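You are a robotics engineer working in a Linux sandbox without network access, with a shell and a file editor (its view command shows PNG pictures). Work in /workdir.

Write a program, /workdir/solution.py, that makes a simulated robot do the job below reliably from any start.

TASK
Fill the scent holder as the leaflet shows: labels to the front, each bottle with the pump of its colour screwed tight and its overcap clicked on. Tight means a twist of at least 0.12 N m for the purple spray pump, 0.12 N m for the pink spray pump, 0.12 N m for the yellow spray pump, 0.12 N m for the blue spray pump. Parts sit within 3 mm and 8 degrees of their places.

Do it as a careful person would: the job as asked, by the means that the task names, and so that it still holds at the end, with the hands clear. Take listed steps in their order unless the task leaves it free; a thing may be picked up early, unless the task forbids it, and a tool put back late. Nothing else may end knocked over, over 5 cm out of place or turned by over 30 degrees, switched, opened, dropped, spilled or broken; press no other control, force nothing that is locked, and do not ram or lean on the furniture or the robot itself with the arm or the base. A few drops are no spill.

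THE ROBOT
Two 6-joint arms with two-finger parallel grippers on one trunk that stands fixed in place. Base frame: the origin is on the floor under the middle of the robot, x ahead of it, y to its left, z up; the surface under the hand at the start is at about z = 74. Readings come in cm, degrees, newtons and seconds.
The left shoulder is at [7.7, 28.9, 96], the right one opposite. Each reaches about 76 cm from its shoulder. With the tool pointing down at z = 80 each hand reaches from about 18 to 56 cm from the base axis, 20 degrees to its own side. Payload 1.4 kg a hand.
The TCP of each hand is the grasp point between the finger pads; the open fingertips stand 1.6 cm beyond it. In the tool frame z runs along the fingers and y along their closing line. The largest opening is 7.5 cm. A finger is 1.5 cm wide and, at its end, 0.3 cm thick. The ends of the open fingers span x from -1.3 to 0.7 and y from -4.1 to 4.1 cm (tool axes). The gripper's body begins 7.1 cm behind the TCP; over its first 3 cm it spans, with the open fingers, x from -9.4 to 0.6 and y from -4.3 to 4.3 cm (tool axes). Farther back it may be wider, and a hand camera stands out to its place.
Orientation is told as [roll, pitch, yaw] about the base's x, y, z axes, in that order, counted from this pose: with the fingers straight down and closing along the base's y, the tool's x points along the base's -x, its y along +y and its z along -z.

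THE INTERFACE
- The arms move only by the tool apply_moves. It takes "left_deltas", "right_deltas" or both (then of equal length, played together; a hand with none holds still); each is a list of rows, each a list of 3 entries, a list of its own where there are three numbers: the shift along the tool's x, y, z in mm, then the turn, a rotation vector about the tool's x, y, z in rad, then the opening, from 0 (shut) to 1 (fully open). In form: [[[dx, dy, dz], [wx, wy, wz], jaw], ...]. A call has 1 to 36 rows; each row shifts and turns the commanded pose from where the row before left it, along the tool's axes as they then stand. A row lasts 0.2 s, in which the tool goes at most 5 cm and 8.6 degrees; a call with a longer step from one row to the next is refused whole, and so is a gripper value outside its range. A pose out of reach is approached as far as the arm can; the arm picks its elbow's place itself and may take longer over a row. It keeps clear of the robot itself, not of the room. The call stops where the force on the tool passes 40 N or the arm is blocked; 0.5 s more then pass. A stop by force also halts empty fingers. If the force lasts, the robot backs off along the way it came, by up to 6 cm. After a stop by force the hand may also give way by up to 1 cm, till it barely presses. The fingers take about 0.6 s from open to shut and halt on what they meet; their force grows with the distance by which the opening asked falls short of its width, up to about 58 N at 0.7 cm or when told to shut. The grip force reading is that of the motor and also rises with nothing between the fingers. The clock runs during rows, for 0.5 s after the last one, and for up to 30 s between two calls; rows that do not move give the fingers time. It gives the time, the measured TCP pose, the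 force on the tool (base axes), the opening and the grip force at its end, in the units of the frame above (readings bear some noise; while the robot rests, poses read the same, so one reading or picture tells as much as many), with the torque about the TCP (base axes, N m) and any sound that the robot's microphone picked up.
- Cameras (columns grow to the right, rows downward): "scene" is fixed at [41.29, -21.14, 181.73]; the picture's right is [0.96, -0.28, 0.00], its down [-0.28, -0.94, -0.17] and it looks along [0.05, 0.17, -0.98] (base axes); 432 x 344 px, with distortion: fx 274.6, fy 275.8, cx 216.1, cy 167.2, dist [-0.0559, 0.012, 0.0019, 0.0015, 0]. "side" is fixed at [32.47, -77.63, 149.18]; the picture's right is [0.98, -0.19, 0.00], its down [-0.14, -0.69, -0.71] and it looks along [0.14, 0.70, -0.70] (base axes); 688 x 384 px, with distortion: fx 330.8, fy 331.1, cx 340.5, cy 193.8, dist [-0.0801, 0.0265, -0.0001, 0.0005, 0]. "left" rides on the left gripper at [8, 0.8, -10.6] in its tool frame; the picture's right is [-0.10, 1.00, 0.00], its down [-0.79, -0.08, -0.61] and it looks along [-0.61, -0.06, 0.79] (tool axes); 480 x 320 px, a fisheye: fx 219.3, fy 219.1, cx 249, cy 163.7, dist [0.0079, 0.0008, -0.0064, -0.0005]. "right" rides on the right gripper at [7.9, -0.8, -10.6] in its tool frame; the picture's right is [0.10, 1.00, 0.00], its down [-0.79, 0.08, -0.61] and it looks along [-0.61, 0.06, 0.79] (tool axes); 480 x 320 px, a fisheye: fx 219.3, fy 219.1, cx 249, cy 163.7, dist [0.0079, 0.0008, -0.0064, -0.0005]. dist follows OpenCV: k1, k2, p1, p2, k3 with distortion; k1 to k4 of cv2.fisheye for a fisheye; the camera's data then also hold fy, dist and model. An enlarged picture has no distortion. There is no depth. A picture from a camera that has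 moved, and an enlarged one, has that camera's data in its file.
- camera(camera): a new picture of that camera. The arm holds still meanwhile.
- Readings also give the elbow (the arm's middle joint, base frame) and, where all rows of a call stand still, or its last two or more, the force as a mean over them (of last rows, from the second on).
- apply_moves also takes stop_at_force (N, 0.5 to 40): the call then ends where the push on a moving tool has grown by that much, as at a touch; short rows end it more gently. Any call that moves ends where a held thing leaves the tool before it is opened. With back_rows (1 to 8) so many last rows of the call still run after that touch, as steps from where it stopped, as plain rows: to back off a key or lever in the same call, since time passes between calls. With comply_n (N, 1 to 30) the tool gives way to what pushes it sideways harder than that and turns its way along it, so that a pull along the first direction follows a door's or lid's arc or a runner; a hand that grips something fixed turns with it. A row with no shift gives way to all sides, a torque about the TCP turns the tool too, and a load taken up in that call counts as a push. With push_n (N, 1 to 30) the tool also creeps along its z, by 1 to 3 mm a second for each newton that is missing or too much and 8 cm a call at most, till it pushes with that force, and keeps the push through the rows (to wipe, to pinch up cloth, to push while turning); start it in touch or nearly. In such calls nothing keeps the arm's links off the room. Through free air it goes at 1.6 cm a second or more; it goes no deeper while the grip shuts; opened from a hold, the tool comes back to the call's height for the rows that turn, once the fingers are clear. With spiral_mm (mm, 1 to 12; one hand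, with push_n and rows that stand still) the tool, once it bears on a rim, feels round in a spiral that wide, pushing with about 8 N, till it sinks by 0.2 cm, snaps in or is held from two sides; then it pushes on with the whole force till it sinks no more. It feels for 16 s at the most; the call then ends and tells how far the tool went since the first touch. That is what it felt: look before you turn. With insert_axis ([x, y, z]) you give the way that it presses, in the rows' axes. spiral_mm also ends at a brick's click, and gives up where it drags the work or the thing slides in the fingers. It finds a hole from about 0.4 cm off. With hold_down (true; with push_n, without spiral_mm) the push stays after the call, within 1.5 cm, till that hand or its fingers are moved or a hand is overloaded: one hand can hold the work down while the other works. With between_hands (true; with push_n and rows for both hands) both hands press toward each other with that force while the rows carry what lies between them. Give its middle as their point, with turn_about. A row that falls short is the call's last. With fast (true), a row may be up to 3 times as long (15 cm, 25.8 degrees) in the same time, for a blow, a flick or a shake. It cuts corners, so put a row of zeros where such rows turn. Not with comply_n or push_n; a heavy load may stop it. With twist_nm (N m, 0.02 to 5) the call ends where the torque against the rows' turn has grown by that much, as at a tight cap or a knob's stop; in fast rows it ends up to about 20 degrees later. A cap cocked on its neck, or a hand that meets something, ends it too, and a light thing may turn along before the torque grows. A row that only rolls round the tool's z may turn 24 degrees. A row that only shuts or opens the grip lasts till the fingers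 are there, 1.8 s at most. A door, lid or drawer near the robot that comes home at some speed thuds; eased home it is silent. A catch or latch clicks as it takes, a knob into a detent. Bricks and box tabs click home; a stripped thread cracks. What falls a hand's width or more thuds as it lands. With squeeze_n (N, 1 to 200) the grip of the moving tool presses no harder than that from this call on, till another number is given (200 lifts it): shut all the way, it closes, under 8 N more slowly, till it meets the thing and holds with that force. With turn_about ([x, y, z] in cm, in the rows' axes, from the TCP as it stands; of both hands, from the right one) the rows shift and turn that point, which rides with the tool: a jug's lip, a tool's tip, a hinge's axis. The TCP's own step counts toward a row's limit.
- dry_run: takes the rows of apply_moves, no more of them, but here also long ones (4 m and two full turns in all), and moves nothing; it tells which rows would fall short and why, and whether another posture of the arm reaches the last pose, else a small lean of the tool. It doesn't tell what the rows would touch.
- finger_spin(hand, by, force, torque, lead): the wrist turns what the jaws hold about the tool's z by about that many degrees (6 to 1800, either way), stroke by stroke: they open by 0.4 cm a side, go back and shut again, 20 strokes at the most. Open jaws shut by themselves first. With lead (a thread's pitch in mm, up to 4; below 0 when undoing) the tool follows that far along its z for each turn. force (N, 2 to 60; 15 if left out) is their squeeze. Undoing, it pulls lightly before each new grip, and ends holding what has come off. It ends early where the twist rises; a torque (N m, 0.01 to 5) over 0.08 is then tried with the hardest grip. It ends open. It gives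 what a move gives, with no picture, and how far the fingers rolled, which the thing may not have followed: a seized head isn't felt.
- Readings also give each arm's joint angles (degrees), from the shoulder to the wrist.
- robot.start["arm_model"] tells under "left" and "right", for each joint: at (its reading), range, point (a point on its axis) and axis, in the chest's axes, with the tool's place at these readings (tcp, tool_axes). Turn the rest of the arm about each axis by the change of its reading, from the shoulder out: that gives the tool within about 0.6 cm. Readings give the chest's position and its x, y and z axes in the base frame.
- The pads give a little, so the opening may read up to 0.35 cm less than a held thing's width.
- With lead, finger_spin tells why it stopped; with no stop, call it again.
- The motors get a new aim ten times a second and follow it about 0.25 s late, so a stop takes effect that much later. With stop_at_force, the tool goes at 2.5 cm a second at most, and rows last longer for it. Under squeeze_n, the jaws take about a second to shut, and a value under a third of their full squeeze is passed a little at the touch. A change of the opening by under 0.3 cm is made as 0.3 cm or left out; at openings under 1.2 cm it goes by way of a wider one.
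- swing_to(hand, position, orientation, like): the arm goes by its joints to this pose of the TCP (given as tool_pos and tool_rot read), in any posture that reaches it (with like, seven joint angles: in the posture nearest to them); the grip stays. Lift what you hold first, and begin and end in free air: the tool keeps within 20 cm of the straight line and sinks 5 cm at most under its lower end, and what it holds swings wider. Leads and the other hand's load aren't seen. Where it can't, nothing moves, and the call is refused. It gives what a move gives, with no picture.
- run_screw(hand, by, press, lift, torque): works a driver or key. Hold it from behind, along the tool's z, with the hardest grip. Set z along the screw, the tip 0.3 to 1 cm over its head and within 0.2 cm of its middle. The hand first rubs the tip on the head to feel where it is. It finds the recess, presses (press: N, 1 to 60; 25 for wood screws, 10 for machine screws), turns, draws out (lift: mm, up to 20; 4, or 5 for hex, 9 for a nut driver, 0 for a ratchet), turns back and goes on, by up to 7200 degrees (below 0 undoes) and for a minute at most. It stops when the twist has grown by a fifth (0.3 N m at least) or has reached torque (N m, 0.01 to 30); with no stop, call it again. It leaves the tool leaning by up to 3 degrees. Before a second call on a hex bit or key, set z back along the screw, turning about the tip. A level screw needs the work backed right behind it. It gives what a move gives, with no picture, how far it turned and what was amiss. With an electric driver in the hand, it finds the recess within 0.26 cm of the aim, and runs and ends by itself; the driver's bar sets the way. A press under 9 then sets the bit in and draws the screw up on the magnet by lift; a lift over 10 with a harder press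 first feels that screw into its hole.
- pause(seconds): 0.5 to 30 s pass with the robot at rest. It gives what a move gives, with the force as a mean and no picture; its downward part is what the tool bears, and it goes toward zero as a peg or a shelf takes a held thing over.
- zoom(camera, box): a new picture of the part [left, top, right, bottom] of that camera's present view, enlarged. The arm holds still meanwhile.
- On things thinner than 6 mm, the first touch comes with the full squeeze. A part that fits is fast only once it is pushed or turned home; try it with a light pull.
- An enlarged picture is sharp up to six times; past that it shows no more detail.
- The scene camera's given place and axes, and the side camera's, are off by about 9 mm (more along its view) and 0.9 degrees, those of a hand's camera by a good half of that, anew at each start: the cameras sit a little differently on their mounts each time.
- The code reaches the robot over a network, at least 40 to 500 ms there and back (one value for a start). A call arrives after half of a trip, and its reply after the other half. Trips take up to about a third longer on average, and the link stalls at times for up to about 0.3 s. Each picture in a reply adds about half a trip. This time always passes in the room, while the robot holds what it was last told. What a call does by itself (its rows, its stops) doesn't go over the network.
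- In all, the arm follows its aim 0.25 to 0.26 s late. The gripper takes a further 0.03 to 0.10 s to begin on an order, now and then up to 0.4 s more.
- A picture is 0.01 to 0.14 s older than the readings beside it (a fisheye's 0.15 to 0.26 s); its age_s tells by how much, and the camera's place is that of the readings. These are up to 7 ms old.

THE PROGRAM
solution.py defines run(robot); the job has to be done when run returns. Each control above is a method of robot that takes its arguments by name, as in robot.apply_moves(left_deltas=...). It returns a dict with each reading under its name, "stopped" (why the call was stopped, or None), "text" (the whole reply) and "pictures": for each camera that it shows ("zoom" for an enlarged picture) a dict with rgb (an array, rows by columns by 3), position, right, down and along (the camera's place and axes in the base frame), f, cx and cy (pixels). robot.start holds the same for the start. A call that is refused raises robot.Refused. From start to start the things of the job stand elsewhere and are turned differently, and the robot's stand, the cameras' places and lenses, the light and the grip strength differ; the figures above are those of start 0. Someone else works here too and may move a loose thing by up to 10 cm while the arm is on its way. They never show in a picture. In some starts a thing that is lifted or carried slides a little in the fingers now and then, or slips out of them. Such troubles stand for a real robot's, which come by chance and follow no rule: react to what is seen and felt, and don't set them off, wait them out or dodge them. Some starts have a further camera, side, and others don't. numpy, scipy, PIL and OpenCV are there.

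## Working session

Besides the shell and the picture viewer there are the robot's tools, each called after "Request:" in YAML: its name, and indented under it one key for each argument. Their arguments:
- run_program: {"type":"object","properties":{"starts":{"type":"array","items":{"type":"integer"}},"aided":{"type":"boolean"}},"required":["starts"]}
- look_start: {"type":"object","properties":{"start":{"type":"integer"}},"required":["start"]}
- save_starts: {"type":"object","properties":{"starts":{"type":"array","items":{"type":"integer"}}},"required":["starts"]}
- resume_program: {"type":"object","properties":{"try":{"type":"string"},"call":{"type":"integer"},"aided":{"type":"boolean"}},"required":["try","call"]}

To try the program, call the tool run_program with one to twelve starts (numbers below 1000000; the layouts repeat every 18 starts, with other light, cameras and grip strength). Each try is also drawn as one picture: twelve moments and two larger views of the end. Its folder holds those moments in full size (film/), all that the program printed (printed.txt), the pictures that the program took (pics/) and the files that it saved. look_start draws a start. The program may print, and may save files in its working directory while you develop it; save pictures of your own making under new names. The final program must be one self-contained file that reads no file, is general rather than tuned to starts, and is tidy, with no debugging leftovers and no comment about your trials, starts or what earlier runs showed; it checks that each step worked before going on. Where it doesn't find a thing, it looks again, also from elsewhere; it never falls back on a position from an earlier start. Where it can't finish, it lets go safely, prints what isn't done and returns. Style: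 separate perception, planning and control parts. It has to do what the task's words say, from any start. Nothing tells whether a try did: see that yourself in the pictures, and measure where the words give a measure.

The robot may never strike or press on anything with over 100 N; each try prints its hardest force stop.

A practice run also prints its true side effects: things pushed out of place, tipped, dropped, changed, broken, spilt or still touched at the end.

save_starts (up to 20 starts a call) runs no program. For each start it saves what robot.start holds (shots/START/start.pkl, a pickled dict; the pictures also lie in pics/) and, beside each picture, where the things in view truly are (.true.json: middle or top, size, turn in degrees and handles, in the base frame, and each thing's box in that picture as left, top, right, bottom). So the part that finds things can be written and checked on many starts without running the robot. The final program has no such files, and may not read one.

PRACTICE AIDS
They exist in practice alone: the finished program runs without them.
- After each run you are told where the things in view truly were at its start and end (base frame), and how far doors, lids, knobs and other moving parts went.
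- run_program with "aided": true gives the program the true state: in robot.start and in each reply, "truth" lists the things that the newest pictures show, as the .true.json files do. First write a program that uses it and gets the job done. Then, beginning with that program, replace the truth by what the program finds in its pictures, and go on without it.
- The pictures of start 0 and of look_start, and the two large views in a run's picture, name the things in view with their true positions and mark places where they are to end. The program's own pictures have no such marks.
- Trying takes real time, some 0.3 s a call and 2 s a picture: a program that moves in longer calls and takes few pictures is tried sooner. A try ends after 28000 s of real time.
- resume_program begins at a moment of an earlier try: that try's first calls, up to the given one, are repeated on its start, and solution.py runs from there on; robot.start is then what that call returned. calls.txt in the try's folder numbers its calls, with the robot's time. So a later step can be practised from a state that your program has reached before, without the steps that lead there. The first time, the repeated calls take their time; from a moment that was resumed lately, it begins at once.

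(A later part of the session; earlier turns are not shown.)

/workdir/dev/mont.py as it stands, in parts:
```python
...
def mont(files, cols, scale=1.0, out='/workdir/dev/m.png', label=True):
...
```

```bash
cd /workdir; ls; ls dev dev/src runs; cat dev/src/1_geometry.py
```

```text
dev
pics
runs
shots
solution.py
start0
dev:
base0.py
base1.py
cam.py
camtrue.pkl
kin.py
kinerr.pkl
m.png
mont.py
shapefit.py
shapes.py
src
t1.py
t2.py
t3.py
t4.py
t5.py
vis.py

dev/src:
1_geometry.py

runs:
002_start1
003_start8
004_start7
005_start12
005_start7
006_start12
006_start7
007_start12
007_start7
008_start7
"""Fill the scent holder: the bottles first, then their pumps, then their overcaps.

Lengths are in cm and angles in degrees, except joint angles and twists (radians).
Poses are 4 x 4 matrices in the base frame.

Parts of the file: geometry, perception, planning, control, and the job itself.
"""
import itertools
from functools import cached_property, lru_cache

import cv2
import numpy as np
from scipy.ndimage import maximum_filter1d
from scipy.optimize import least_squares
from scipy.spatial import ConvexHull
from scipy.spatial.transform import Rotation

# ======================================================================================
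# Geometry
# ======================================================================================

TABLE = 74.0
HANDS = ("left", "right")
COLOURS = ("purple", "pink", "yellow", "blue")
UP = np.array([0.0, 0.0, 1.0])
TOOL_DOWN = np.diag([-1.0, 1.0, -1.0])
FULL_OPENING = 7.5

BOTTLE_HALF, SHOULDER, BOTTLE_HEIGHT, NECK_RADIUS = 2.1, 7.8, 9.8, 1.0
COLLAR_RADIUS, COLLAR_HEIGHT, PUMP_HEIGHT, TUBE_LENGTH = 1.35, 1.5, 4.0, 6.8
CAP_RADIUS, CAP_HEIGHT = 1.25, 3.0
HOLDER_HALF, HOLDER_HEIGHT, POCKET_FLOOR = (3.6, 14.6), 2.85, 0.6
POCKETS = (10.8, 3.6, -3.6, -10.8)
STAND_HALF, STAND_HEIGHT = (11.0, 2.8), 7.4
STAND_SLOTS = (-8.4, -2.8, 2.8, 8.4)


class Setback(Exception):
    """A step did not go as planned; the scene has to be looked at again."""


def pose(rotation=None, position=(0, 0, 0)):
    out = np.eye(4)
    out[:3, 3] = position
    if rotation is not None:
        out[:3, :3] = rotation
    return out


def shift(x=0.0, y=0.0, z=0.0):
    return pose(None, (x, y, z))


def inverse(T):
    return pose(T[:3, :3].T, -T[:3, :3].T @ T[:3, 3])


def apply(T, points):
    return np.asarray(points, float) @ T[:3, :3].T + T[:3, 3]


def turn(axes, *angles):
    """A pose that only turns, about the named moving axes."""
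    return pose(Rotation.from_euler(axes, angles if len(axes) > 1 else angles[0],
                                    degrees=True).as_matrix())


def from_twist(x):
    return pose(Rotation.from_rotvec(x[3:]).as_matrix(), x[:3])


def to_twist(T):
    return np.r_[T[:3, 3], Rotation.from_matrix(T[:3, :3]).as_rotvec()]


def yaw_of(T):
    return np.degrees(np.arctan2(T[1, 0], T[0, 0]))


def lean_of(T):
    return np.degrees(np.arccos(np.clip(T[2, 2], -1, 1)))


def wrap(angle, period=360.0):
    return (angle + period / 2) % period - period / 2


def distance(A, B):
    return np.linalg.norm(A[:3, 3] - B[:3, 3])


def standing(x, y, yaw=0.0, z=TABLE):
    return shift(x, y, z) @ turn("Z", yaw)


def tool_pose(position, heading, lean):
    """The tool with a level closing line, its fingers leaning toward `heading`."""
    return shift(*position) @ turn("ZY", heading, -lean) @ pose(TOOL_DOWN)


class Solid:
    """A convex piece of a thing. With `facing` it is a flat mark seen from one side."""

    def __init__(self, points, paint, facing=None):
        self.points = np.asarray(points, float)
        self.paint = paint
        self.facing = None if facing is None else np.array(facing, float)
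        self.middle = self.points.mean(0)
        self.radius = np.linalg.norm(self.points - self.middle, axis=1).max()

    @cached_property
    def planes(self):
        return np.unique(ConvexHull(self.points).equations.round(4), axis=0)

    def entry(self, eye, points, margin=0.0):
        """How far along each sight line (1 at its point) the solid begins; inf if missed."""
        start = self.planes[:, :3] @ eye + self.planes[:, 3] - margin
        slope = (points - eye) @ self.planes[:, :3].T
        t = -start / np.where(slope == 0, 1e-12, slope)
        near = np.where(slope < 0, t, -np.inf).max(1)
        far = np.where(slope >= 0, t, np.inf).min(1)
        return np.where((near < far) & (far > 0), near, np.inf)


def lathe(*profile, steps=32):
    a = np.arange(steps) * 2 * np.pi / steps
    return np.vstack([np.c_[r * np.cos(a), r * np.sin(a), np.full(steps, z)] for r, z in profile])


def rounded_square(half_x, half_y, radius, z):
    a = np.linspace(0, np.pi / 2, 4)
    return np.vstack([np.c_[sx * (half_x - radius + radius * np.cos(a)),
                            sy * (half_y - radius + radius * np.sin(a)), np.full(4, z)]
                      for sx in (-1, 1) for sy in (-1, 1)])


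def corners(xs, ys, zs):
    return np.array(list(itertools.product(xs, ys, zs)), float)


@lru_cache(None)
def bottle_shape(colour, label=False):
    r = 0.45
    body = [rounded_square(*[BOTTLE_HALF - r + r * np.sin(a)] * 2, r * np.sin(a) + 1e-3, z)
            for a in np.linspace(0, np.pi / 2, 4)
            for z in (r - r * np.cos(a), SHOULDER - r + r * np.cos(a))]
    shape = [Solid(np.vstack(body), colour),
             Solid(lathe((NECK_RADIUS, SHOULDER), (NECK_RADIUS, BOTTLE_HEIGHT)), colour),
             Solid(lathe((0.7, BOTTLE_HEIGHT)), "hole", UP)]
    if label:
        shape.append(Solid(corners((-1.6, 1.6), [-BOTTLE_HALF], (2.6, 6.6)), "white", (0, -1, 0)))
    return tuple(shape)


@lru_cache(None)
def pump_shape(colour):
    return (Solid(lathe((COLLAR_RADIUS, 0), (COLLAR_RADIUS, COLLAR_HEIGHT - 0.1),
                        (COLLAR_RADIUS - 0.1, COLLAR_HEIGHT)), colour),
            Solid(lathe((0.9, COLLAR_HEIGHT), (0.9, 2.3), steps=16), None),
            Solid(lathe((0.7, 2.78), (0.7, PUMP_HEIGHT - 0.08), (0.62, PUMP_HEIGHT)), "any"))


@lru_cache(None)
def cap_shape(colour):
    return (Solid(lathe((CAP_RADIUS, 0), (CAP_RADIUS, CAP_HEIGHT - 0.12),
                        (CAP_RADIUS - 0.12, CAP_HEIGHT)), colour),)


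@lru_cache(None)
def holder_shape(plates=()):
    shape = [Solid(np.vstack([rounded_square(*HOLDER_HALF, 0.4, z) for z in (0, HOLDER_HEIGHT)]),
                   "walnut")]
    shape += [Solid(corners((-2.22, 2.22), (y - 2.22, y + 2.22), [HOLDER_HEIGHT]), "hole", UP)
              for y in POCKETS]
    shape += [Solid(corners([-HOLDER_HALF[0]], (y - 2.91, y + 2.91), (0.38, 2.39)), colour,
                    (-1, 0, 0)) for y, colour in zip(POCKETS, plates)]
    return tuple(shape)


@lru_cache(None)
def stand_shape():
    return (Solid(np.vstack([rounded_square(*STAND_HALF, 0.25, z) for z in (0, STAND_HEIGHT)]),
                  "pine"),)


# Sections of one finger in the tool frame: z, x from and to, y from and to beyond the pad.
FINGER = ((1.6, -0.57, 0.6, 0.01, 0.31), (-0.55, -2.3, 0.6, 0.03, 0.62),
          (-4.0, -5.6, 0.6, 0.29, 1.97), (-5.6, -8.0, 0.6, 0.3, 2.7))


@lru_cache(64)
def finger_shape(opening, sections=len(FINGER)):
    shape = []
    for side in (1, -1):
        cuts = [corners((x0, x1), side * (opening / 2 + np.array([y0, y1])), [z])
                for z, x0, x1, y0, y1 in FINGER[:sections]]
        shape += [Solid(np.vstack(pair), "dark") for pair in zip(cuts, cuts[1:])]
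    return tuple(shape)


class Chain:
    """The joints of one arm as the motors read them."""

    MOVING = [0, 1, 3, 4, 5, 6]

    def __init__(self, start, hand):
        model = start["arm_model"][hand]
        chest = pose(np.array(start["chest axes"]).T, start["chest position"])
        self.at = np.radians(np.array(model["at"])[self.MOVING])
        self.limits = np.radians(np.array(model["range"])[self.MOVING]).T
        axes = np.array(model["axis"])[self.MOVING] @ chest[:3, :3].T
        self.axes = axes / np.linalg.norm(axes, axis=1, keepdims=True)
        self.points = apply(chest, np.array(model["point"])[self.MOVING])
        tool = chest @ pose(np.array(model["tool_axes"]).T, model["tcp"])
        self.tool = pose(Rotation.from_matrix(tool[:3, :3]).as_matrix(), tool[:3, 3])
        along = (self.points[4] - self.points[5]) @ self.axes[5]
        self.wrist = self.points[5] + along * self.axes[5]

    def spin(self, joint, angles):
        return Rotation.from_rotvec(np.outer(angles, self.axes[joint])).as_matrix()

    def forward(self, q):
        """Tool poses, joint points and joint axes for rows of joint angles."""
        q = np.atleast_2d(q)
        frame = np.tile(np.eye(4), (len(q), 1, 1))
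        points, axes = [], []
        for j, point in enumerate(self.points):
            points.append(frame[:, :3, :3] @ point + frame[:, :3, 3])
            axes.append(frame[:, :3, :3] @ self.axes[j])
            step = np.tile(np.eye(4), (len(q), 1, 1))
            step[:, :3, :3] = self.spin(j, q[:, j] - self.at[j])
            step[:, :3, 3] = point - step[:, :3, :3] @ point
            frame = frame @ step
        return frame @ self.tool, np.stack(points, 1), np.stack(axes, 1)

    def jacobian(self, q, point):
        """Speed of `point` (cm) and of the tool's turning for each joint."""
        _, points, axes = self.forward(q)
        return np.vstack([np.cross(axes[0], point - points[0]).T, axes[0].T])

    def angle(self, joint, start, end):
        axis = self.axes[joint]
        return np.arctan2(np.cross(start, end) @ axis,
                          (start * end).sum(-1) - (start @ axis) * (end @ axis))

    def inverse(self, poses):
        """Joint angles with the elbow up for rows of poses; nan where out of reach."""
        poses = np.reshape(poses, (-1, 4, 4))
        p, across = self.points, self.axes[1]
        motion = poses @ inverse(self.tool)
        wrist = motion[:, :3, :3] @ self.wrist + motion[:, :3, 3]
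        base = self.angle(0, self.wrist - p[0], wrist - p[0])
        undo = self.spin(0, -base)
        wrist = p[0] + np.einsum("nij,nj->ni", undo, wrist - p[0])
        rest = undo @ motion[:, :3, :3]
        roll_axis = rest @ self.axes[5]
        sense = np.sign(np.cross(self.axes[4], self.axes[5]) @ across)
        swing = sense * (np.arcsin(np.clip(roll_axis @ across, -1, 1))
                         - np.arcsin(self.axes[5] @ across))
        pitch = self.angle(1, self.spin(4, swing) @ self.axes[5], roll_axis)
        rest = self.spin(4, -swing) @ self.spin(1, -pitch) @ rest
        roll = self.angle(5, across, rest @ across)
        goal = wrist - self.spin(1, pitch) @ (self.wrist - p[3]) - p[1]
        upper, fore = p[2] - p[1], p[3] - p[2]
        upper, fore, goal = (v - np.multiply.outer(v @ across, across) for v in (upper, fore, goal))
        cosine = (((goal ** 2).sum(1) - upper @ upper - fore @ fore)
                  / (2 * np.linalg.norm(upper) * np.linalg.norm(fore)))
        elbow = np.arccos(np.clip(cosine, -1, 1)) - self.angle(2, upper, fore)
        shoulder = self.angle(1, upper + self.spin(2, elbow) @ fore, goal)
        q = self.at + np.c_[base, shoulder, elbow, pitch - shoulder - elbow, swing, roll]
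        middle = self.limits.mean(0)
        q = middle + wrap(q - middle, 2 * np.pi)
        q[np.abs(cosine) > 1] = np.nan
        return q


class ArmModel:
    """Where hand and camera truly are: the chain, with joint offsets, sag and camera mount."""

    SPREAD = np.r_[np.radians([1, 1.5, 1.5, 3, 3, 3]), np.radians([0.8, 0.8, 0.8]), [0.4] * 3,
                   [0.5] * 3, np.radians([0.5] * 3)]

    def __init__(self, start, hand):
        self.chain = Chain(start, hand)
        self.errors = np.zeros(len(self.SPREAD))
        self.given_mount = inverse(read_pose(start, hand)) @ camera_pose(start["pictures"][hand])

    def true_joints(self, q):
        tool, points, _ = self.chain.forward(q)
        lever = np.linalg.norm(tool[:, None, :2, 3] - points[:, 1:4, :2], axis=2)
        true = np.atleast_2d(q) + self.errors[:6]
        true[:, 1:4] += self.errors[6:9] * (lever - [45, 28, 12]) / 25
        return true

    def tools(self, q):
        return shift(*self.errors[9:12]) @ self.chain.forward(self.true_joints(q))[0]

    def tool(self, q):
        return self.tools(q)[0]

    @property
    def mount(self):
        return self.given_mount @ from_twist(self.errors[12:])

    def joints(self, poses):
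        """Motor angles that truly bring the tool to these poses; nan where out of reach."""
        true = self.chain.inverse(shift(*-self.errors[9:12]) @ poses)
        q = np.nan_to_num(true)
        for _ in range(3):
            q = q - (self.true_joints(q) - np.nan_to_num(true))
        return np.where(np.isnan(true), np.nan, q)


def read_pose(reading, hand):
    rotation = Rotation.from_euler("xyz", reading[hand + "_tool_rot"], degrees=True).as_matrix()
    return pose(rotation @ TOOL_DOWN, reading[hand + "_tool_pos"])


def camera_pose(data):
    axes = np.array([data["right"], data["down"], data["along"]], float).T
    return pose(Rotation.from_matrix(axes).as_matrix(), data["position"])
```

```bash
cd /workdir/dev; cat vis.py; cat shapes.py; cat base1.py; cat cam.py; cat mont.py
```

```text
import cv2, numpy as np
from scipy.ndimage import maximum_filter1d
from scipy.spatial import ConvexHull
from scipy.spatial.transform import Rotation as Rot
HUES={'purple':(272,28,0.16),'pink':(345,20,0.18),'yellow':(48.5,9,0.38),'blue':(211,9,0.42),'wood':(25,13,0.3),'pine':(32,9,0.35)}
def pose(R=None,p=(0,0,0)):
    T=np.eye(4); T[:3,3]=p
    if R is not None: T[:3,:3]=R
    return T
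def inv(T): return pose(T[:3,:3].T,-T[:3,:3].T@T[:3,3])
def app(T,P): return np.asarray(P)@T[:3,:3].T+T[:3,3]
def rz(d): return Rot.from_euler('z',d,degrees=True).as_matrix()
def twist(x): return pose(Rot.from_rotvec(x[3:]).as_matrix(),x[:3])
def untwist(T): return np.r_[T[:3,3],Rot.from_matrix(T[:3,:3]).as_rotvec()]
class Solid:
    def __init__(s,pts,paint,facing=None):
        s.pts=np.asarray(pts,float);s.paint=paint;s.facing=None if facing is None else np.array(facing,float);s._pl=None
    @property
    def planes(s):
        if s._pl is None: s._pl=np.unique(ConvexHull(s.pts).equations.round(4),axis=0)
        return s._pl
def ring(r,z,n=32):
    a=np.arange(n)*2*np.pi/n; return np.stack([r*np.cos(a),r*np.sin(a),np.full(n,z)],1)
def lathe(*prof,n=32): return np.vstack([ring(r,z,n) for r,z in prof])
def rsq(a,b,r,z,n=4):
    t=np.linspace(0,np.pi/2,n);o=[]
    for k,(sx,sy) in enumerate(((1,1),(-1,1),(-1,-1),(1,-1))):
        o.append(np.stack([sx*(a-r)+r*np.cos(t+k*np.pi/2),sy*(b-r)+r*np.sin(t+k*np.pi/2),np.full(n,z)],1))
    return np.vstack(o)
def rbox(a,b,z0,z1,r):
    t=np.linspace(0,np.pi/2,4)
    return np.vstack([rsq(a-r+r*np.sin(u),b-r+r*np.sin(u),r*np.sin(u)+1e-3,z) for u in t for z in (z0+r-r*np.cos(u),z1-r+r*np.cos(u))])
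class Pic:
    def __init__(s,p,gain):
        s.raw=p['rgb'];s.f=p['f'];s.c=np.array([p['cx'],p['cy']])
        R=Rot.from_matrix(np.array([p['right'],p['down'],p['along']]).T).as_matrix(); s.T=pose(R,p['position'])
        s.rgb=cv2.GaussianBlur(np.float32(p['rgb']*gain),(0,0),0.7); s.hsv=cv2.cvtColor(cv2.GaussianBlur(s.rgb,(0,0),0.8),cv2.COLOR_RGB2HSV);s.m={}
    def proj(s,P): return s.c+s.f*P[...,:2]/np.maximum(P[...,2:],0.5)
    def mask(s,paint):
        if paint not in s.m:
            h,sa,v=cv2.split(s.hsv); ramp=lambda x,w:np.clip(0.5+x/w,0,1)
            if paint in HUES:
                c,w,smin=HUES[paint]; m=ramp(w-abs((h-c+180)%360-180),w*0.6)*ramp(sa-smin,0.14)*ramp(v-0.07,0.05)
            elif paint=='white': m=ramp(0.17-sa,0.1)*ramp(v-0.3,0.1)
            elif paint=='dark': m=ramp(0.3-v,0.1)*ramp(0.3-sa,0.15)
            s.m[paint]=np.float32(m)
        return s.m[paint]
def blocked(solid,eye,P,margin=0.0):
    """entry parameter along eye->P (inf when missed); eye,P in the solid's frame"""
    pl=solid.planes; a=pl[:,:3]@eye+pl[:,3]-margin; b=(P-eye)@pl[:,:3].T
    with np.errstate(divide='ignore',invalid='ignore'): t=-a/b
    t0=np.where(b<0,t,-np.inf).max(1); t1=np.where(b>0,t,np.inf).min(1)
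    return np.where((t0<t1)&(t1>0),t0,np.inf)
def outline(pic,shape,T,others=(),spacing=5,pad=3):
    """T: object in camera. returns list of dict per solid"""
    out=[];eye=inv(T)[:3,3];H,W=pic.rgb.shape[:2]
    for k,so in enumerate(shape):
        if so.paint is None: continue
        if so.facing is not None:
            d=eye-so.pts.mean(0)
            if d@so.facing<0.15*np.linalg.norm(d): continue
        C=app(T,so.pts)
        if C[:,2].min()<1: 
            if C[:,2].max()<3 or so.facing is not None: continue
        uv=pic.proj(C); ix=cv2.convexHull(np.float32(uv),returnPoints=False).ravel(); jx=np.roll(ix,-1)
        e=uv[jx]-uv[ix]; L=np.linalg.norm(e,axis=1)+1e-9; cum=np.r_[0,np.cumsum(L)]
        sp=np.arange(spacing/2,cum[-1],max(spacing,cum[-1]/1500)); m=np.searchsorted(cum,sp)-1; t=(sp-cum[m])/L[m]
        za,zb=np.maximum(C[ix[m],2],.5),np.maximum(C[jx[m],2],.5); t=t*za/(t*za+(1-t)*zb)
        n=np.stack([e[m,1],-e[m,0]],1)/L[m,None]
        if ((uv[ix[m]]-uv[ix].mean(0))*n).sum()<0: n=-n
        P=so.pts[ix[m]]*(1-t[:,None])+so.pts[jx[m]]*t[:,None]; Pc=app(T,P); x=pic.proj(Pc)
        ok=(x[:,0]>4)&(x[:,0]<W-5)&(x[:,1]>4)&(x[:,1]<H-5)&(np.minimum(za,zb)>1)
        if not ok.any(): continue
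        I=np.nonzero(ok)[0]; Pc=Pc[I]; keep=np.ones(len(I),bool)
        off=np.c_[n[I],np.zeros(len(I))]*Pc[:,2:]/pic.f*pad
        for sh,To,mg in [(shape,T,0.)]+list(others):
            Ti=inv(To)
            for o in sh:
                if o is so and sh is shape and To is T or o.facing is not None: continue
                if so.facing is not None and sh is shape and To is T:
                    keep&=blocked(o,Ti[:3,3],app(Ti,Pc),-0.05)>0.995; continue
                a=blocked(o,Ti[:3,3],app(Ti,Pc+off),mg); b=blocked(o,Ti[:3,3],app(Ti,Pc-off),mg)
                keep&=(b>0.995)&((a==np.inf) if o.paint==so.paint else (a>0.99)|(sh is shape))
        I=I[keep]
        if len(I): out.append(dict(k=k,i=ix[m][I],j=jx[m][I],t=t[I],P=P[I],x=x[I],n=n[I],paint=so.paint,rim=0.2*pic.f/Pc[:,2].mean()*(so.facing is None and so.paint not in ('wood','pine'))))
    return out
def edges(pic,o,reach):
    step=0.5 if reach<=6 else 1.0; w=int(round(1/step))
    s=np.arange(-reach-13,reach+6.01,step); X=np.float32(o['x'][:,None]+o['n'][:,None]*s[None,:,None]); tg=np.float32(o['n'][:,None,::-1]*[1,-1])
    get=lambda im:sum(cv2.remap(im,(X+d*tg)[...,0],(X+d*tg)[...,1],cv2.INTER_LINEAR,borderMode=cv2.BORDER_REPLICATE) for d in (-1.2,0,1.2))/3
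    I=get(pic.rgb); d=np.roll(I,-w,1)-np.roll(I,w,1); g=np.linalg.norm(d,axis=2)
    side=lambda m,sg:sum(np.roll(m,-sg*k*w,1) for k in (2,3,4))/3
    if o['paint']=='hole':
        v=I.sum(2); g=np.maximum(d.sum(2),0)/1.7; wt=np.clip((side(v,1)-side(v,-1))/(side(v,1)+.05)*4,0,1)
    elif o['paint']=='any': wt=np.ones_like(g)
    else:
        m=get(pic.mask(o['paint'])); ins=side(m,-1); k=int(min(o['rim'],8)*w)
        if k>1: ins=0.4*ins+0.6*maximum_filter1d(ins,k,axis=1,origin=(k-1)//2)
        wt=np.clip(ins*1.3,0,1)*(1-0.85*side(m,1))
    sc=np.sqrt(g)*wt*np.exp(-0.5*(s/(1.2*reach))**2)*(abs(s)<=reach)
    peak=(g>=np.roll(g,1,1))&(g>=np.roll(g,-1,1)); sc=sc*peak
    b=np.clip(sc.argmax(1),1,len(s)-2); r=np.arange(len(b)); a0,a1,a2=g[r,b-1],g[r,b],g[r,b+1]
    off=s[b]+step*np.clip(0.5*(a0-a2)/(a0-2*a1+a2-1e-9),-.5,.5)
    q=np.where(sc[r,b]>0,np.clip((a1-0.015)/0.04,0,1)*np.clip(wt[r,b]*2-0.3,0,1),0)
    return off,q
def fit(pic,shape,T0,sig,others=(),reaches=(24,12,6,3,3),centre=(0,0,0),start=None,Rs=None):
    """sig: 6 prior sigmas (cm, deg) in the object's frame about centre"""
    C=pose(p=centre); Wp=np.diag(1/np.r_[sig[:3],np.radians(sig[3:])]**2); T=T0.copy() if start is None else start.copy()
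    info=np.zeros((6,6));O=[];score=0
    for reach in reaches:
        O=outline(pic,shape,T,others)
        if not O: return T,info,0,O
        for o in O: o['off'],o['q']=edges(pic,o,reach); o['y']=o['x']+o['n']*o['off'][:,None]
        P,n,y,q=(np.concatenate([o[k] for o in O]) for k in ('P','n','y','q'))
        for it in range(4):
            Pc=app(T,P); r=((y-pic.proj(Pc))*n).sum(1); sc=max(0.7,reach/(2+2*it))
            w=q/(1+(r/sc)**2)**2/(sc*sc*6)
            g=np.c_[n,-(n*Pc[:,:2]).sum(1)/Pc[:,2]]*pic.f/Pc[:,2:]@T[:3,:3]; J=np.c_[g,np.cross(P-centre,g)]
            info=J.T@(J*w[:,None]); x0=untwist(inv(T0@C)@T@C)
            T=T@C@twist(np.linalg.solve(info+Wp,J.T@(w*r)-Wp@x0))@inv(C)
        r=((y-pic.proj(app(T,P)))*n).sum(1); score=(np.minimum(q*2,1)*(abs(r)<1.8)).mean()
    return T,info,score,O
def draw(pic,Os,flip=False):
    im=pic.raw[...,::-1].copy()
    for O in Os:
        for o in O:
            for x,f,q in zip(o['x'],o.get('off',o['x'][:,0]*0),o.get('q',o['x'][:,0]*0+1)):
                cv2.circle(im,tuple(int(round(v)) for v in x),0 if q>.3 and abs(f)<1.5 else 1,(0,255,0) if q>.3 and abs(f)<1.5 else (0,0,255),-1)
    return im[::-1,::-1] if flip else im
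from vis import *
G=dict(bw=2.1,bh=7.8,br=0.45,nr=1.0,mr=0.7,lw=1.6,l0=2.6,l1=6.6,
 hl=14.6,hw=3.6,hh=2.87,hr=0.4,pp=7.2,pw=2.22,ql=2.91,q0=0.38,q1=2.39,
 cr=1.35,ch=1.5,cc=0.1,fr=0.9,fh=2.3,er=0.7,e0=2.78,kr=1.25,kc=0.12,
 sl=11.,sw=2.8,sh=7.4,sr=0.25)
ORDER=['purple','pink','yellow','blue']
def bottle(c,g=G):
    w=g['bw'];return [Solid(rbox(w,w,0,g['bh'],g['br']),c),Solid(lathe((g['nr'],g['bh']),(g['nr'],9.8)),c),Solid(ring(g['mr'],9.8),'hole',(0,0,1)),
      Solid([[x,-w,z] for x in (-g['lw'],g['lw']) for z in (g['l0'],g['l1'])],'white',(0,-1,0))]
def holder(g=G):
    o=[Solid(np.vstack([rsq(g['hw'],g['hl'],g['hr'],z) for z in (0,g['hh'])]),'wood')]
    for k,c in enumerate(ORDER):
        y=(1.5-k)*g['pp']
        o.append(Solid([[a*g['pw'],y+b*g['pw'],g['hh']] for a in (-1,1) for b in (-1,1)],'hole',(0,0,1)))
        o.append(Solid([[-g['hw'],y+b*g['ql'],z] for z in (g['q0'],g['q1']) for b in (-1,1)],c,(-1,0,0)))
    return o
def pump(c,g=G):
    return [Solid(lathe((g['cr'],0),(g['cr'],g['ch']-g['cc']),(g['cr']-g['cc'],g['ch'])),c),Solid(lathe((g['fr'],g['ch']),(g['fr'],g['fh']),n=16),None),Solid(lathe((g['er'],g['e0']),(g['er'],3.92),(g['er']-.08,4.0)),'any')]
def cap(c,g=G): return [Solid(lathe((g['kr'],0),(g['kr'],3-g['kc']),(g['kr']-g['kc'],3)),c)]
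def stand(g=G): return [Solid(np.vstack([rsq(g['sl'],g['sw'],g['sr'],z) for z in (0,g['sh'])]),'pine')]
def thing(t,g=G):
    n=t['name'];c=n.split()[0];x,y,z=t['centre']
    if 'bottle' in n: return bottle(c,g),pose(rz(t['yaw']),(x,y,74))
    if 'overcap' in n: return cap(c,g),pose(None,(x,y,74))
    if 'stand' in n: return stand(g),pose(rz(t['yaw']),(x,y,74))
    if 'pump' in n: return pump(c,g),pose(None,(x,y,81.4))
def gain_of(start,cam):
    from cam import project
    p=start['pictures'][cam]
    X,Y=np.meshgrid(np.arange(28,62,1.),np.arange(-50,50,1.))
    uv=project(p,np.stack([X,Y,X*0+74],-1)).reshape(-1,2).round().astype(int);H,W=p['rgb'].shape[:2]
    uv=uv[(uv[:,0]>0)&(uv[:,0]<W)&(uv[:,1]>0)&(uv[:,1]<H)]
    c=p['rgb'][uv[:,1],uv[:,0]].astype(float); c=c[c.sum(1)>np.percentile(c.sum(1),45)]
    return np.array([.66,.64,.54])/np.median(c,0)
import numpy as np, pickle, time
from scipy.spatial.transform import Rotation as Rot
R0=np.diag([-1.,1,-1]); IX=[0,1,3,4,5,6]
def rot_read(rpy): return Rot.from_euler('xyz',rpy,degrees=True).as_matrix()@R0
def toolR(az,tilt): return Rot.from_euler('ZY',[az,-tilt],degrees=True).as_matrix()@R0
LOG=[]
class Kin:
    def __init__(s,start,hand):
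        m=start['arm_model'][hand]; ix=[0,1,3,4,5,6]
        C=np.array(start['chest axes']).T; c=np.array(start['chest position'])
        s.at=np.radians(np.array(m['at'])[ix]); s.ax=np.array(m['axis'])[ix]@C.T; s.ax/=np.linalg.norm(s.ax,axis=1)[:,None]
        s.pt=np.array(m['point'])[ix]@C.T+c; s.rng=np.radians(np.array(m['range'])[ix])
        s.tcp=C@np.array(m['tcp'])+c; s.R=Rot.from_matrix(C@np.array(m['tool_axes']).T).as_matrix()
    def fk(s,q,jac=False):
        R=np.eye(3); t=np.zeros(3); A=[];P=[]
        for a,p,d in zip(s.ax,s.pt,q-s.at):
            A.append(R@a);P.append(R@p+t)
            r=Rot.from_rotvec(a*d).as_matrix()
            t=t+R@(p-r@p); R=R@r
        p=R@s.tcp+t; Rt=R@s.R
        if not jac: return p,Rt
        A=np.array(A);P=np.array(P)
        return p,Rt,np.vstack([np.cross(A,p-P).T,A.T]),P
    def ik(s,p,R,q0=None,it=60):
        q=s.at.copy() if q0 is None else q0.copy()
        for i in range(it):
            p1,R1,J,_=s.fk(q,True)
            e=np.r_[p-p1,20*Rot.from_matrix(R@R1.T).as_rotvec()]
            if np.linalg.norm(e)<0.01: break
            J=J.copy(); J[3:]*=20
            dq=np.linalg.solve(J.T@J+1.0*np.eye(6),J.T@e)
            dq*=min(1,0.4/np.abs(dq).max())
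            q=np.clip(q+dq,s.rng[:,0],s.rng[:,1])
        return q,np.linalg.norm(e)
def project(p,P):
    d=np.asarray(P,float)-p['position']
    x,y,z=d@p['right'],d@p['down'],d@p['along']
    fy=p.get('fy',p['f']); k=p.get('dist')
    if p.get('model')=='fisheye':
        r=np.hypot(x,y)+1e-12; t=np.arctan2(r,z); td=t*(1+k[0]*t**2+k[1]*t**4+k[2]*t**6+k[3]*t**8)
        a,b=x/r*td,y/r*td
    else:
        a,b=x/z,y/z
        if k is not None:
            r2=a*a+b*b; s=1+k[0]*r2+k[1]*r2**2+k[4]*r2**3
            a,b=a*s+2*k[2]*a*b+k[3]*(r2+2*a*a), b*s+k[2]*(r2+2*b*b)+2*k[3]*a*b
    return np.stack([p['cx']+p['f']*a,p['cy']+fy*b],-1)
BAND=np.radians([0.37,1.35,1.2,0.9,0.9,1.0])
class Arm:
    def __init__(s,robot,h):
        s.robot=robot;s.h=h;s.K=Kin(robot.start,h);s.upd(robot.start);s.qc=s.q.copy();s.jaw=1.;s.hi=BAND.copy();s.lo=-BAND
    def upd(s,r):
        s.r=r;s.p=np.array(r[s.h+'_tool_pos']);s.R=rot_read(r[s.h+'_tool_rot']);q=np.radians(np.array(r[s.h+'_joint angles'])[IX])
        p,R,J,_=s.K.fk(q,True); A=np.vstack([J[:3]/0.01,np.eye(6)/0.0005]); 
        s.q=q+np.linalg.lstsq(A,np.r_[(s.p-p)/0.01,np.zeros(6)],rcond=None)[0]
    def send(s,Q,free=True,tag='move',qd=None,**k):
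        rows=[];p0,Ra=s.K.fk(s.qc); qa=s.qc
        for q in Q:
            p1,R1=s.K.fk(q); w=Rot.from_matrix(Ra.T@R1).as_rotvec(); n=int(max(1,np.ceil(np.linalg.norm(p1-p0)/4.8),np.ceil(np.linalg.norm(w)/0.145)))
            for i in range(n):
                rows.append([(10*Ra.T@(p1-p0)/n).tolist(),(w/n).tolist(),s.jaw]);Ra=Ra@Rot.from_rotvec(w/n).as_matrix()
            p0=p1
        q0=s.q; qc0=s.qc
        for i in range(0,len(rows),36):
            r=s.robot.apply_moves(**{s.h+'_deltas':rows[i:i+36]},**k); s.upd(r)
        s.qc=Q[-1].copy()
        LOG.append(dict(tag=tag,hand=s.h,qc=s.qc,qc0=qc0,q=s.q,q0=q0,qd=qd,r=r,n=len(rows),hi=s.hi.copy(),lo=s.lo.copy()))
        return r
    def learn(s,q0,dirs):
        sl=s.qc-s.q; d=s.q-q0
        for j in range(6):
            if dirs[j]>0 and (d[j]>0.0015 or sl[j]>s.hi[j]): s.hi[j]=sl[j]
            if dirs[j]<0 and (d[j]<-0.0015 or sl[j]<s.lo[j]): s.lo[j]=sl[j]
    def line(s,p,R,step=2.5,hold=3,tag='line'):
        p=np.array(p,float);p0,Ra=s.K.fk(s.q);w=Rot.from_matrix(Ra.T@R).as_rotvec()
        n=int(max(1,np.ceil(np.linalg.norm(p-p0)/step),np.ceil(np.linalg.norm(w)/(step*0.04))))
        q=s.q;Q=[];sl=s.qc-s.q;dirs=np.zeros(6)
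        for i in range(1,n+1):
            q1,e=s.K.ik(p0+(p-p0)*i/n,Ra@Rot.from_rotvec(w*i/n).as_matrix(),q)
            if e>0.3: print('ik short',p,e)
            d=q1-q;dirs=np.where(abs(d)>0.0007,np.sign(d),dirs);sl=np.where(d>0.0007,s.hi,np.where(d<-0.0007,s.lo,sl));Q.append(q1+sl);q=q1
        q0=s.q; s.send(Q+[Q[-1]]*hold,tag=tag,qd=q); 
        if n==1: s.learn(q0,dirs)
    def go(s,p,R,it=3,step=2.5):
        s.line(p,R,step); out=[]
        for i in range(it+1):
            out.append('%.2f/%.1f'%(np.linalg.norm(s.p-p),np.degrees(Rot.from_matrix(s.R@R.T).magnitude())))
            if i<it: s.line(p,R,hold=2,tag='fine')
        return out
def snap(robot,tag,cam,box=None,**k):
    r=robot.camera(camera=cam) if box is None else robot.zoom(camera=cam,box=[int(b) for b in box])
    LOG.append(dict(tag=tag,cam=cam,box=box,r=r,**k)); return r
def save(robot): pickle.dump(dict(start=robot.start,log=LOG),open('log.pkl','wb'))
import numpy as np, cv2
def project(p,P):
    d=np.asarray(P,float)-p['position']
    x,y,z=d@p['right'],d@p['down'],d@p['along']
    fy=p.get('fy',p['f']); k=p.get('dist')
    if p.get('model')=='fisheye':
        r=np.hypot(x,y)+1e-12; t=np.arctan2(r,z); td=t*(1+k[0]*t**2+k[1]*t**4+k[2]*t**6+k[3]*t**8)
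        a,b=x/r*td,y/r*td
    else:
        a,b=x/z,y/z
        if k is not None:
            r2=a*a+b*b; s=1+k[0]*r2+k[1]*r2**2+k[4]*r2**3
            a,b=a*s+2*k[2]*a*b+k[3]*(r2+2*a*a), b*s+k[2]*(r2+2*b*b)+2*k[3]*a*b
    return np.stack([p['cx']+p['f']*a,p['cy']+fy*b],-1)
def ortho(p,z,res=0.25,x0=20,x1=100,y0=-65,y1=60):
    X,Y=np.meshgrid(np.arange(x1,x0,-res),np.arange(y1,y0,-res),indexing='ij')
    uv=project(p,np.stack([X,Y,np.full_like(X,z)],-1)).astype(np.float32)
    return cv2.remap(p['rgb'],uv[...,0],uv[...,1],cv2.INTER_CUBIC),X,Y
import sys, cv2, numpy as np
def mont(files, cols, scale=1.0, out='/workdir/dev/m.png', label=True):
    ims=[]
    for f in files:
        im = cv2.imread(f) if isinstance(f,str) else f
        if scale!=1: im=cv2.resize(im,None,fx=scale,fy=scale,interpolation=cv2.INTER_CUBIC if scale>1 else cv2.INTER_AREA)
        im=im.copy()
        if label and isinstance(f,str): cv2.putText(im,'/'.join(f.split('/')[-3:]).replace('/pics',''),(3,12),0,0.4,(0,255,255),1)
        ims.append(im)
    h=max(i.shape[0] for i in ims); w=max(i.shape[1] for i in ims)
    rows=(len(ims)+cols-1)//cols
    M=np.zeros((rows*h,cols*w,3),np.uint8)
    for k,i in enumerate(ims):
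        M[(k//cols)*h:(k//cols)*h+i.shape[0],(k%cols)*w:(k%cols)*w+i.shape[1]]=i
    cv2.imwrite(out,M)
if __name__=='__main__':
    mont(sys.argv[3:],int(sys.argv[1]),float(sys.argv[2]))
```

View /workdir/start0/pics/000_scene.png

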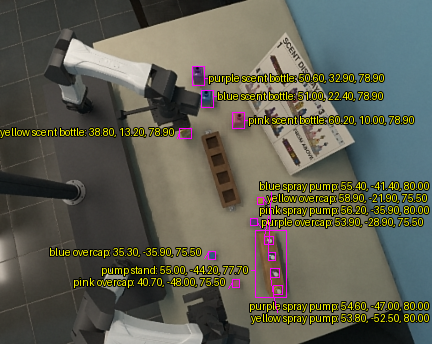

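View /workdir/start0/pics/000_side.png

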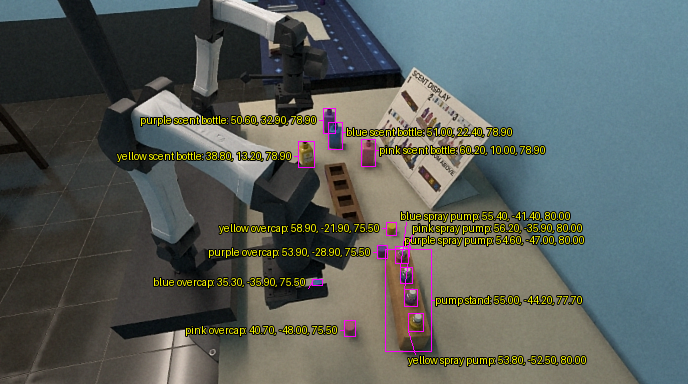

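```bash
cd /workdir/dev; python3 - <<'E'
import pickle, numpy as np, json
from mont import mont
L=pickle.load(open('../runs/007_start12/log.pkl','rb'))
ims=[]
for e in L['log']:
    if 'cam' in e:
        p=list(e['r']['pictures'].values())[0]
        if e['cam'] in('scene','side'):
            print(e['tag'],e['cam'],e['box'],p['rgb'].shape,round(p['f']),round(p['cx']),round(p['cy']))
            ims.append(p['rgb'][...,::-1])
print({k:(v if k!='rgb' else v.shape) for k,v in L['start']['pictures']['scene'].items()})
print(L['start'].keys())
print(L['start']['arm_model']['left']['range'])
import glob
t=json.load(open(glob.glob('../shots/12/pics/*scene*.true.json')[0]))
for x in (t if isinstance(t,list) else t['things']): 
    if 'leaf' in x['name']: print(x)
mont(ims[:12],4,0.6)
E
```

```text
scene scene None (344, 432, 3) 357 216 167
purple scent bottle scene [np.float64(188.8454136669773), np.float64(256.53118345906904), np.float64(260.84541366697727), np.float64(314.13118345906906)] (343, 432, 3) 2086 170 -518
purple scent bottle side [np.float64(202.2397445602482), np.float64(270.0424873280794), np.float64(316.2397445602482), np.float64(361.24248732807945)] (382, 688, 3) 1951 682 -312
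pink scent bottle scene [np.float64(220.1093789523701), np.float64(192.50555286535177), np.float64(292.1093789523701), np.float64(250.1055528653518)] (343, 432, 3) 2111 -21 -146
pink scent bottle side [np.float64(307.8248478216435), np.float64(241.48203852817264), np.float64(421.8248478216435), np.float64(332.68203852817265)] (382, 688, 3) 1980 246 -196
yellow scent bottle scene [np.float64(206.83707305758222), np.float64(221.64959563553066), np.float64(278.8370730575822), np.float64(279.2495956355307)] (343, 432, 3) 2105 63 -316
yellow scent bottle side [np.float64(261.26739937643293), np.float64(255.3208454821095), np.float64(375.26739937643293), np.float64(346.5208454821095)] (382, 688, 3) 1973 438 -253
blue scent bottle scene [np.float64(175.2464138232272), np.float64(201.48326806741622), np.float64(247.2464138232272), np.float64(259.0832680674162)] (343, 432, 3) 2111 246 -199
blue scent bottle side [np.float64(250.70480581703356), np.float64(210.68639250873085), np.float64(364.70480581703356), np.float64(301.88639250873086)] (382, 688, 3) 1989 485 -68
purple spray pump scene [np.float64(109.15166211576962), np.float64(78.4411324157577), np.float64(181.15166211576962), np.float64(136.04113241575772)] (343, 432, 3) 2086 635 525
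purple spray pump side [np.float64(303.1451917975008), np.float64(84.94234404656103), np.float64(417.1451917975008), np.float64(176.14234404656102)] (382, 688, 3) 1969 263 456
purple overcap scene [np.float64(168.3219325355522), np.float64(93.44794661945002), np.float64(240.3219325355522), np.float64(151.04794661945002)] (343, 432, 3) 2108 288 438
purple overcap side [np.float64(347.3159507789114), np.float64(134.79533683361444), np.float64(461.3159507789114), np.float64(225.99533683361443)] (382, 688, 3) 1995 77 251
pink spray pump scene [np.float64(123.12989990191835), np.float64(100.7116202380892), np.float64(195.12989990191835), np.float64(158.3116202380892)] (343, 432, 3) 2102 554 397
pink spray pump side [np.float64(296.9238743066142), np.float64(104.9129634405881), np.float64(410.9238743066142), np.float64(196.1129634405881)] (382, 688, 3) 1976 292 373
pink overcap scene [np.float64(148.96365429104583), np.float64(83.95749705815116), np.float64(220.96365429104583), np.float64(141.55749705815117)] (343, 432, 3) 2098 406 496
pink overcap side [np.float64(336.168493853027), np.float64(117.20829329704557), np.float64(450.168493853027), np.float64(208.40829329704556)] (382, 688, 3) 1995 123 323
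yellow spray pump scene [np.float64(102.33092879604357), np.float64(67.56215860422695), np.float64(174.33092879604357), np.float64(125.16215860422695)] (343, 432, 3) 2078 675 588
yellow spray pump side [np.float64(306.02943383360406), np.float64(75.68480790397032), np.float64(420.02943383360406), np.float64(166.88480790397034)] (382, 688, 3) 1987 250 498
yellow overcap scene [np.float64(146.61819149576627), np.float64(116.74052342473037), np.float64(218.61819149576627), np.float64(174.34052342473038)] (343, 432, 3) 2111 419 303
yellow overcap side [np.float64(305.6618022669495), np.float64(136.54513901253472), np.float64(419.6618022669495), np.float64(227.7451390125347)] (382, 688, 3) 2000 253 243
blue spray pump scene [np.float64(116.08471545284101), np.float64(89.49120446924015), np.float64(188.084715452841), np.float64(147.09120446924015)] (343, 432, 3) 2092 595 461
blue spray pump side [np.float64(300.1136348758091), np.float64(94.67337875704126), np.float64(414.1136348758091), np.float64(185.87337875704125)] (382, 688, 3) 1995 274 419
blue overcap scene [np.float64(154.45385156450956), np.float64(61.4728036562248), np.float64(226.45385156450956), np.float64(119.07280365622479)] (343, 432, 3) 2086 370 624
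blue overcap side [np.float64(359.9833032825887), np.float64(106.64116512636329), np.float64(473.9833032825887), np.float64(197.84116512636328)] (382, 688, 3) 1989 27 369
holder scene [np.float64(161.70501894754352), np.float64(117.58183747777169), np.float64(233.70501894754352), np.float64(175.1818374777717)] (343, 432, 3) 2114 330 297
holder scene [np.float64(169.3815452919569), np.float64(135.36400942710853), np.float64(241.3815452919569), np.float64(192.96400942710855)] (343, 432, 3) 2138 283 194
holder scene [np.float64(177.22054124109735), np.float64(153.5118098914844), np.float64(249.22054124109735), np.float64(211.11180989148443)] (343, 432, 3) 2117 234 84
holder scene [np.float64(185.21895369034146), np.float64(172.0175543130602), np.float64(257.21895369034144), np.float64(229.61755431306023)] (343, 432, 3) 2138 187 -28
{'position': array([ 54.26,  23.74, 216.84]), 'right': array([-0.9183,  0.3959,  0.    ]), 'down': array([ 0.3888,  0.9017, -0.189 ]), 'along': array([-0.0748, -0.1735, -0.982 ]), 'f': 356.9, 'cx': 216.1, 'cy': 167.2, 'fy': 358.5, 'dist': array([-0.0559,  0.012 ,  0.0019,  0.0015,  0.    ]), 'model': 'radial', 'age_s': 0.122, 'rgb': (344, 432, 3)}
dict_keys(['stopped', 'text', 'clock', 'left_tool_pos', 'left_tool_rot', 'left_wrist_force', 'left_ft_torque', 'left_gripper_width', 'left_grasp_force', 'left_joint angles', 'left_elbow', 'right_tool_pos', 'right_tool_rot', 'right_wrist_force', 'right_ft_torque', 'right_gripper_width', 'right_grasp_force', 'right_joint angles', 'right_elbow', 'chest position', 'chest axes', 'truth', 'pictures', 'arm_model'])
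[[-148.0, 173.0], [-88.0, 118.0], [0.0, 0.0], [2.0, 175.0], [-88.0, 88.0], [2.0, 178.0], [-118.0, 118.0]]
```

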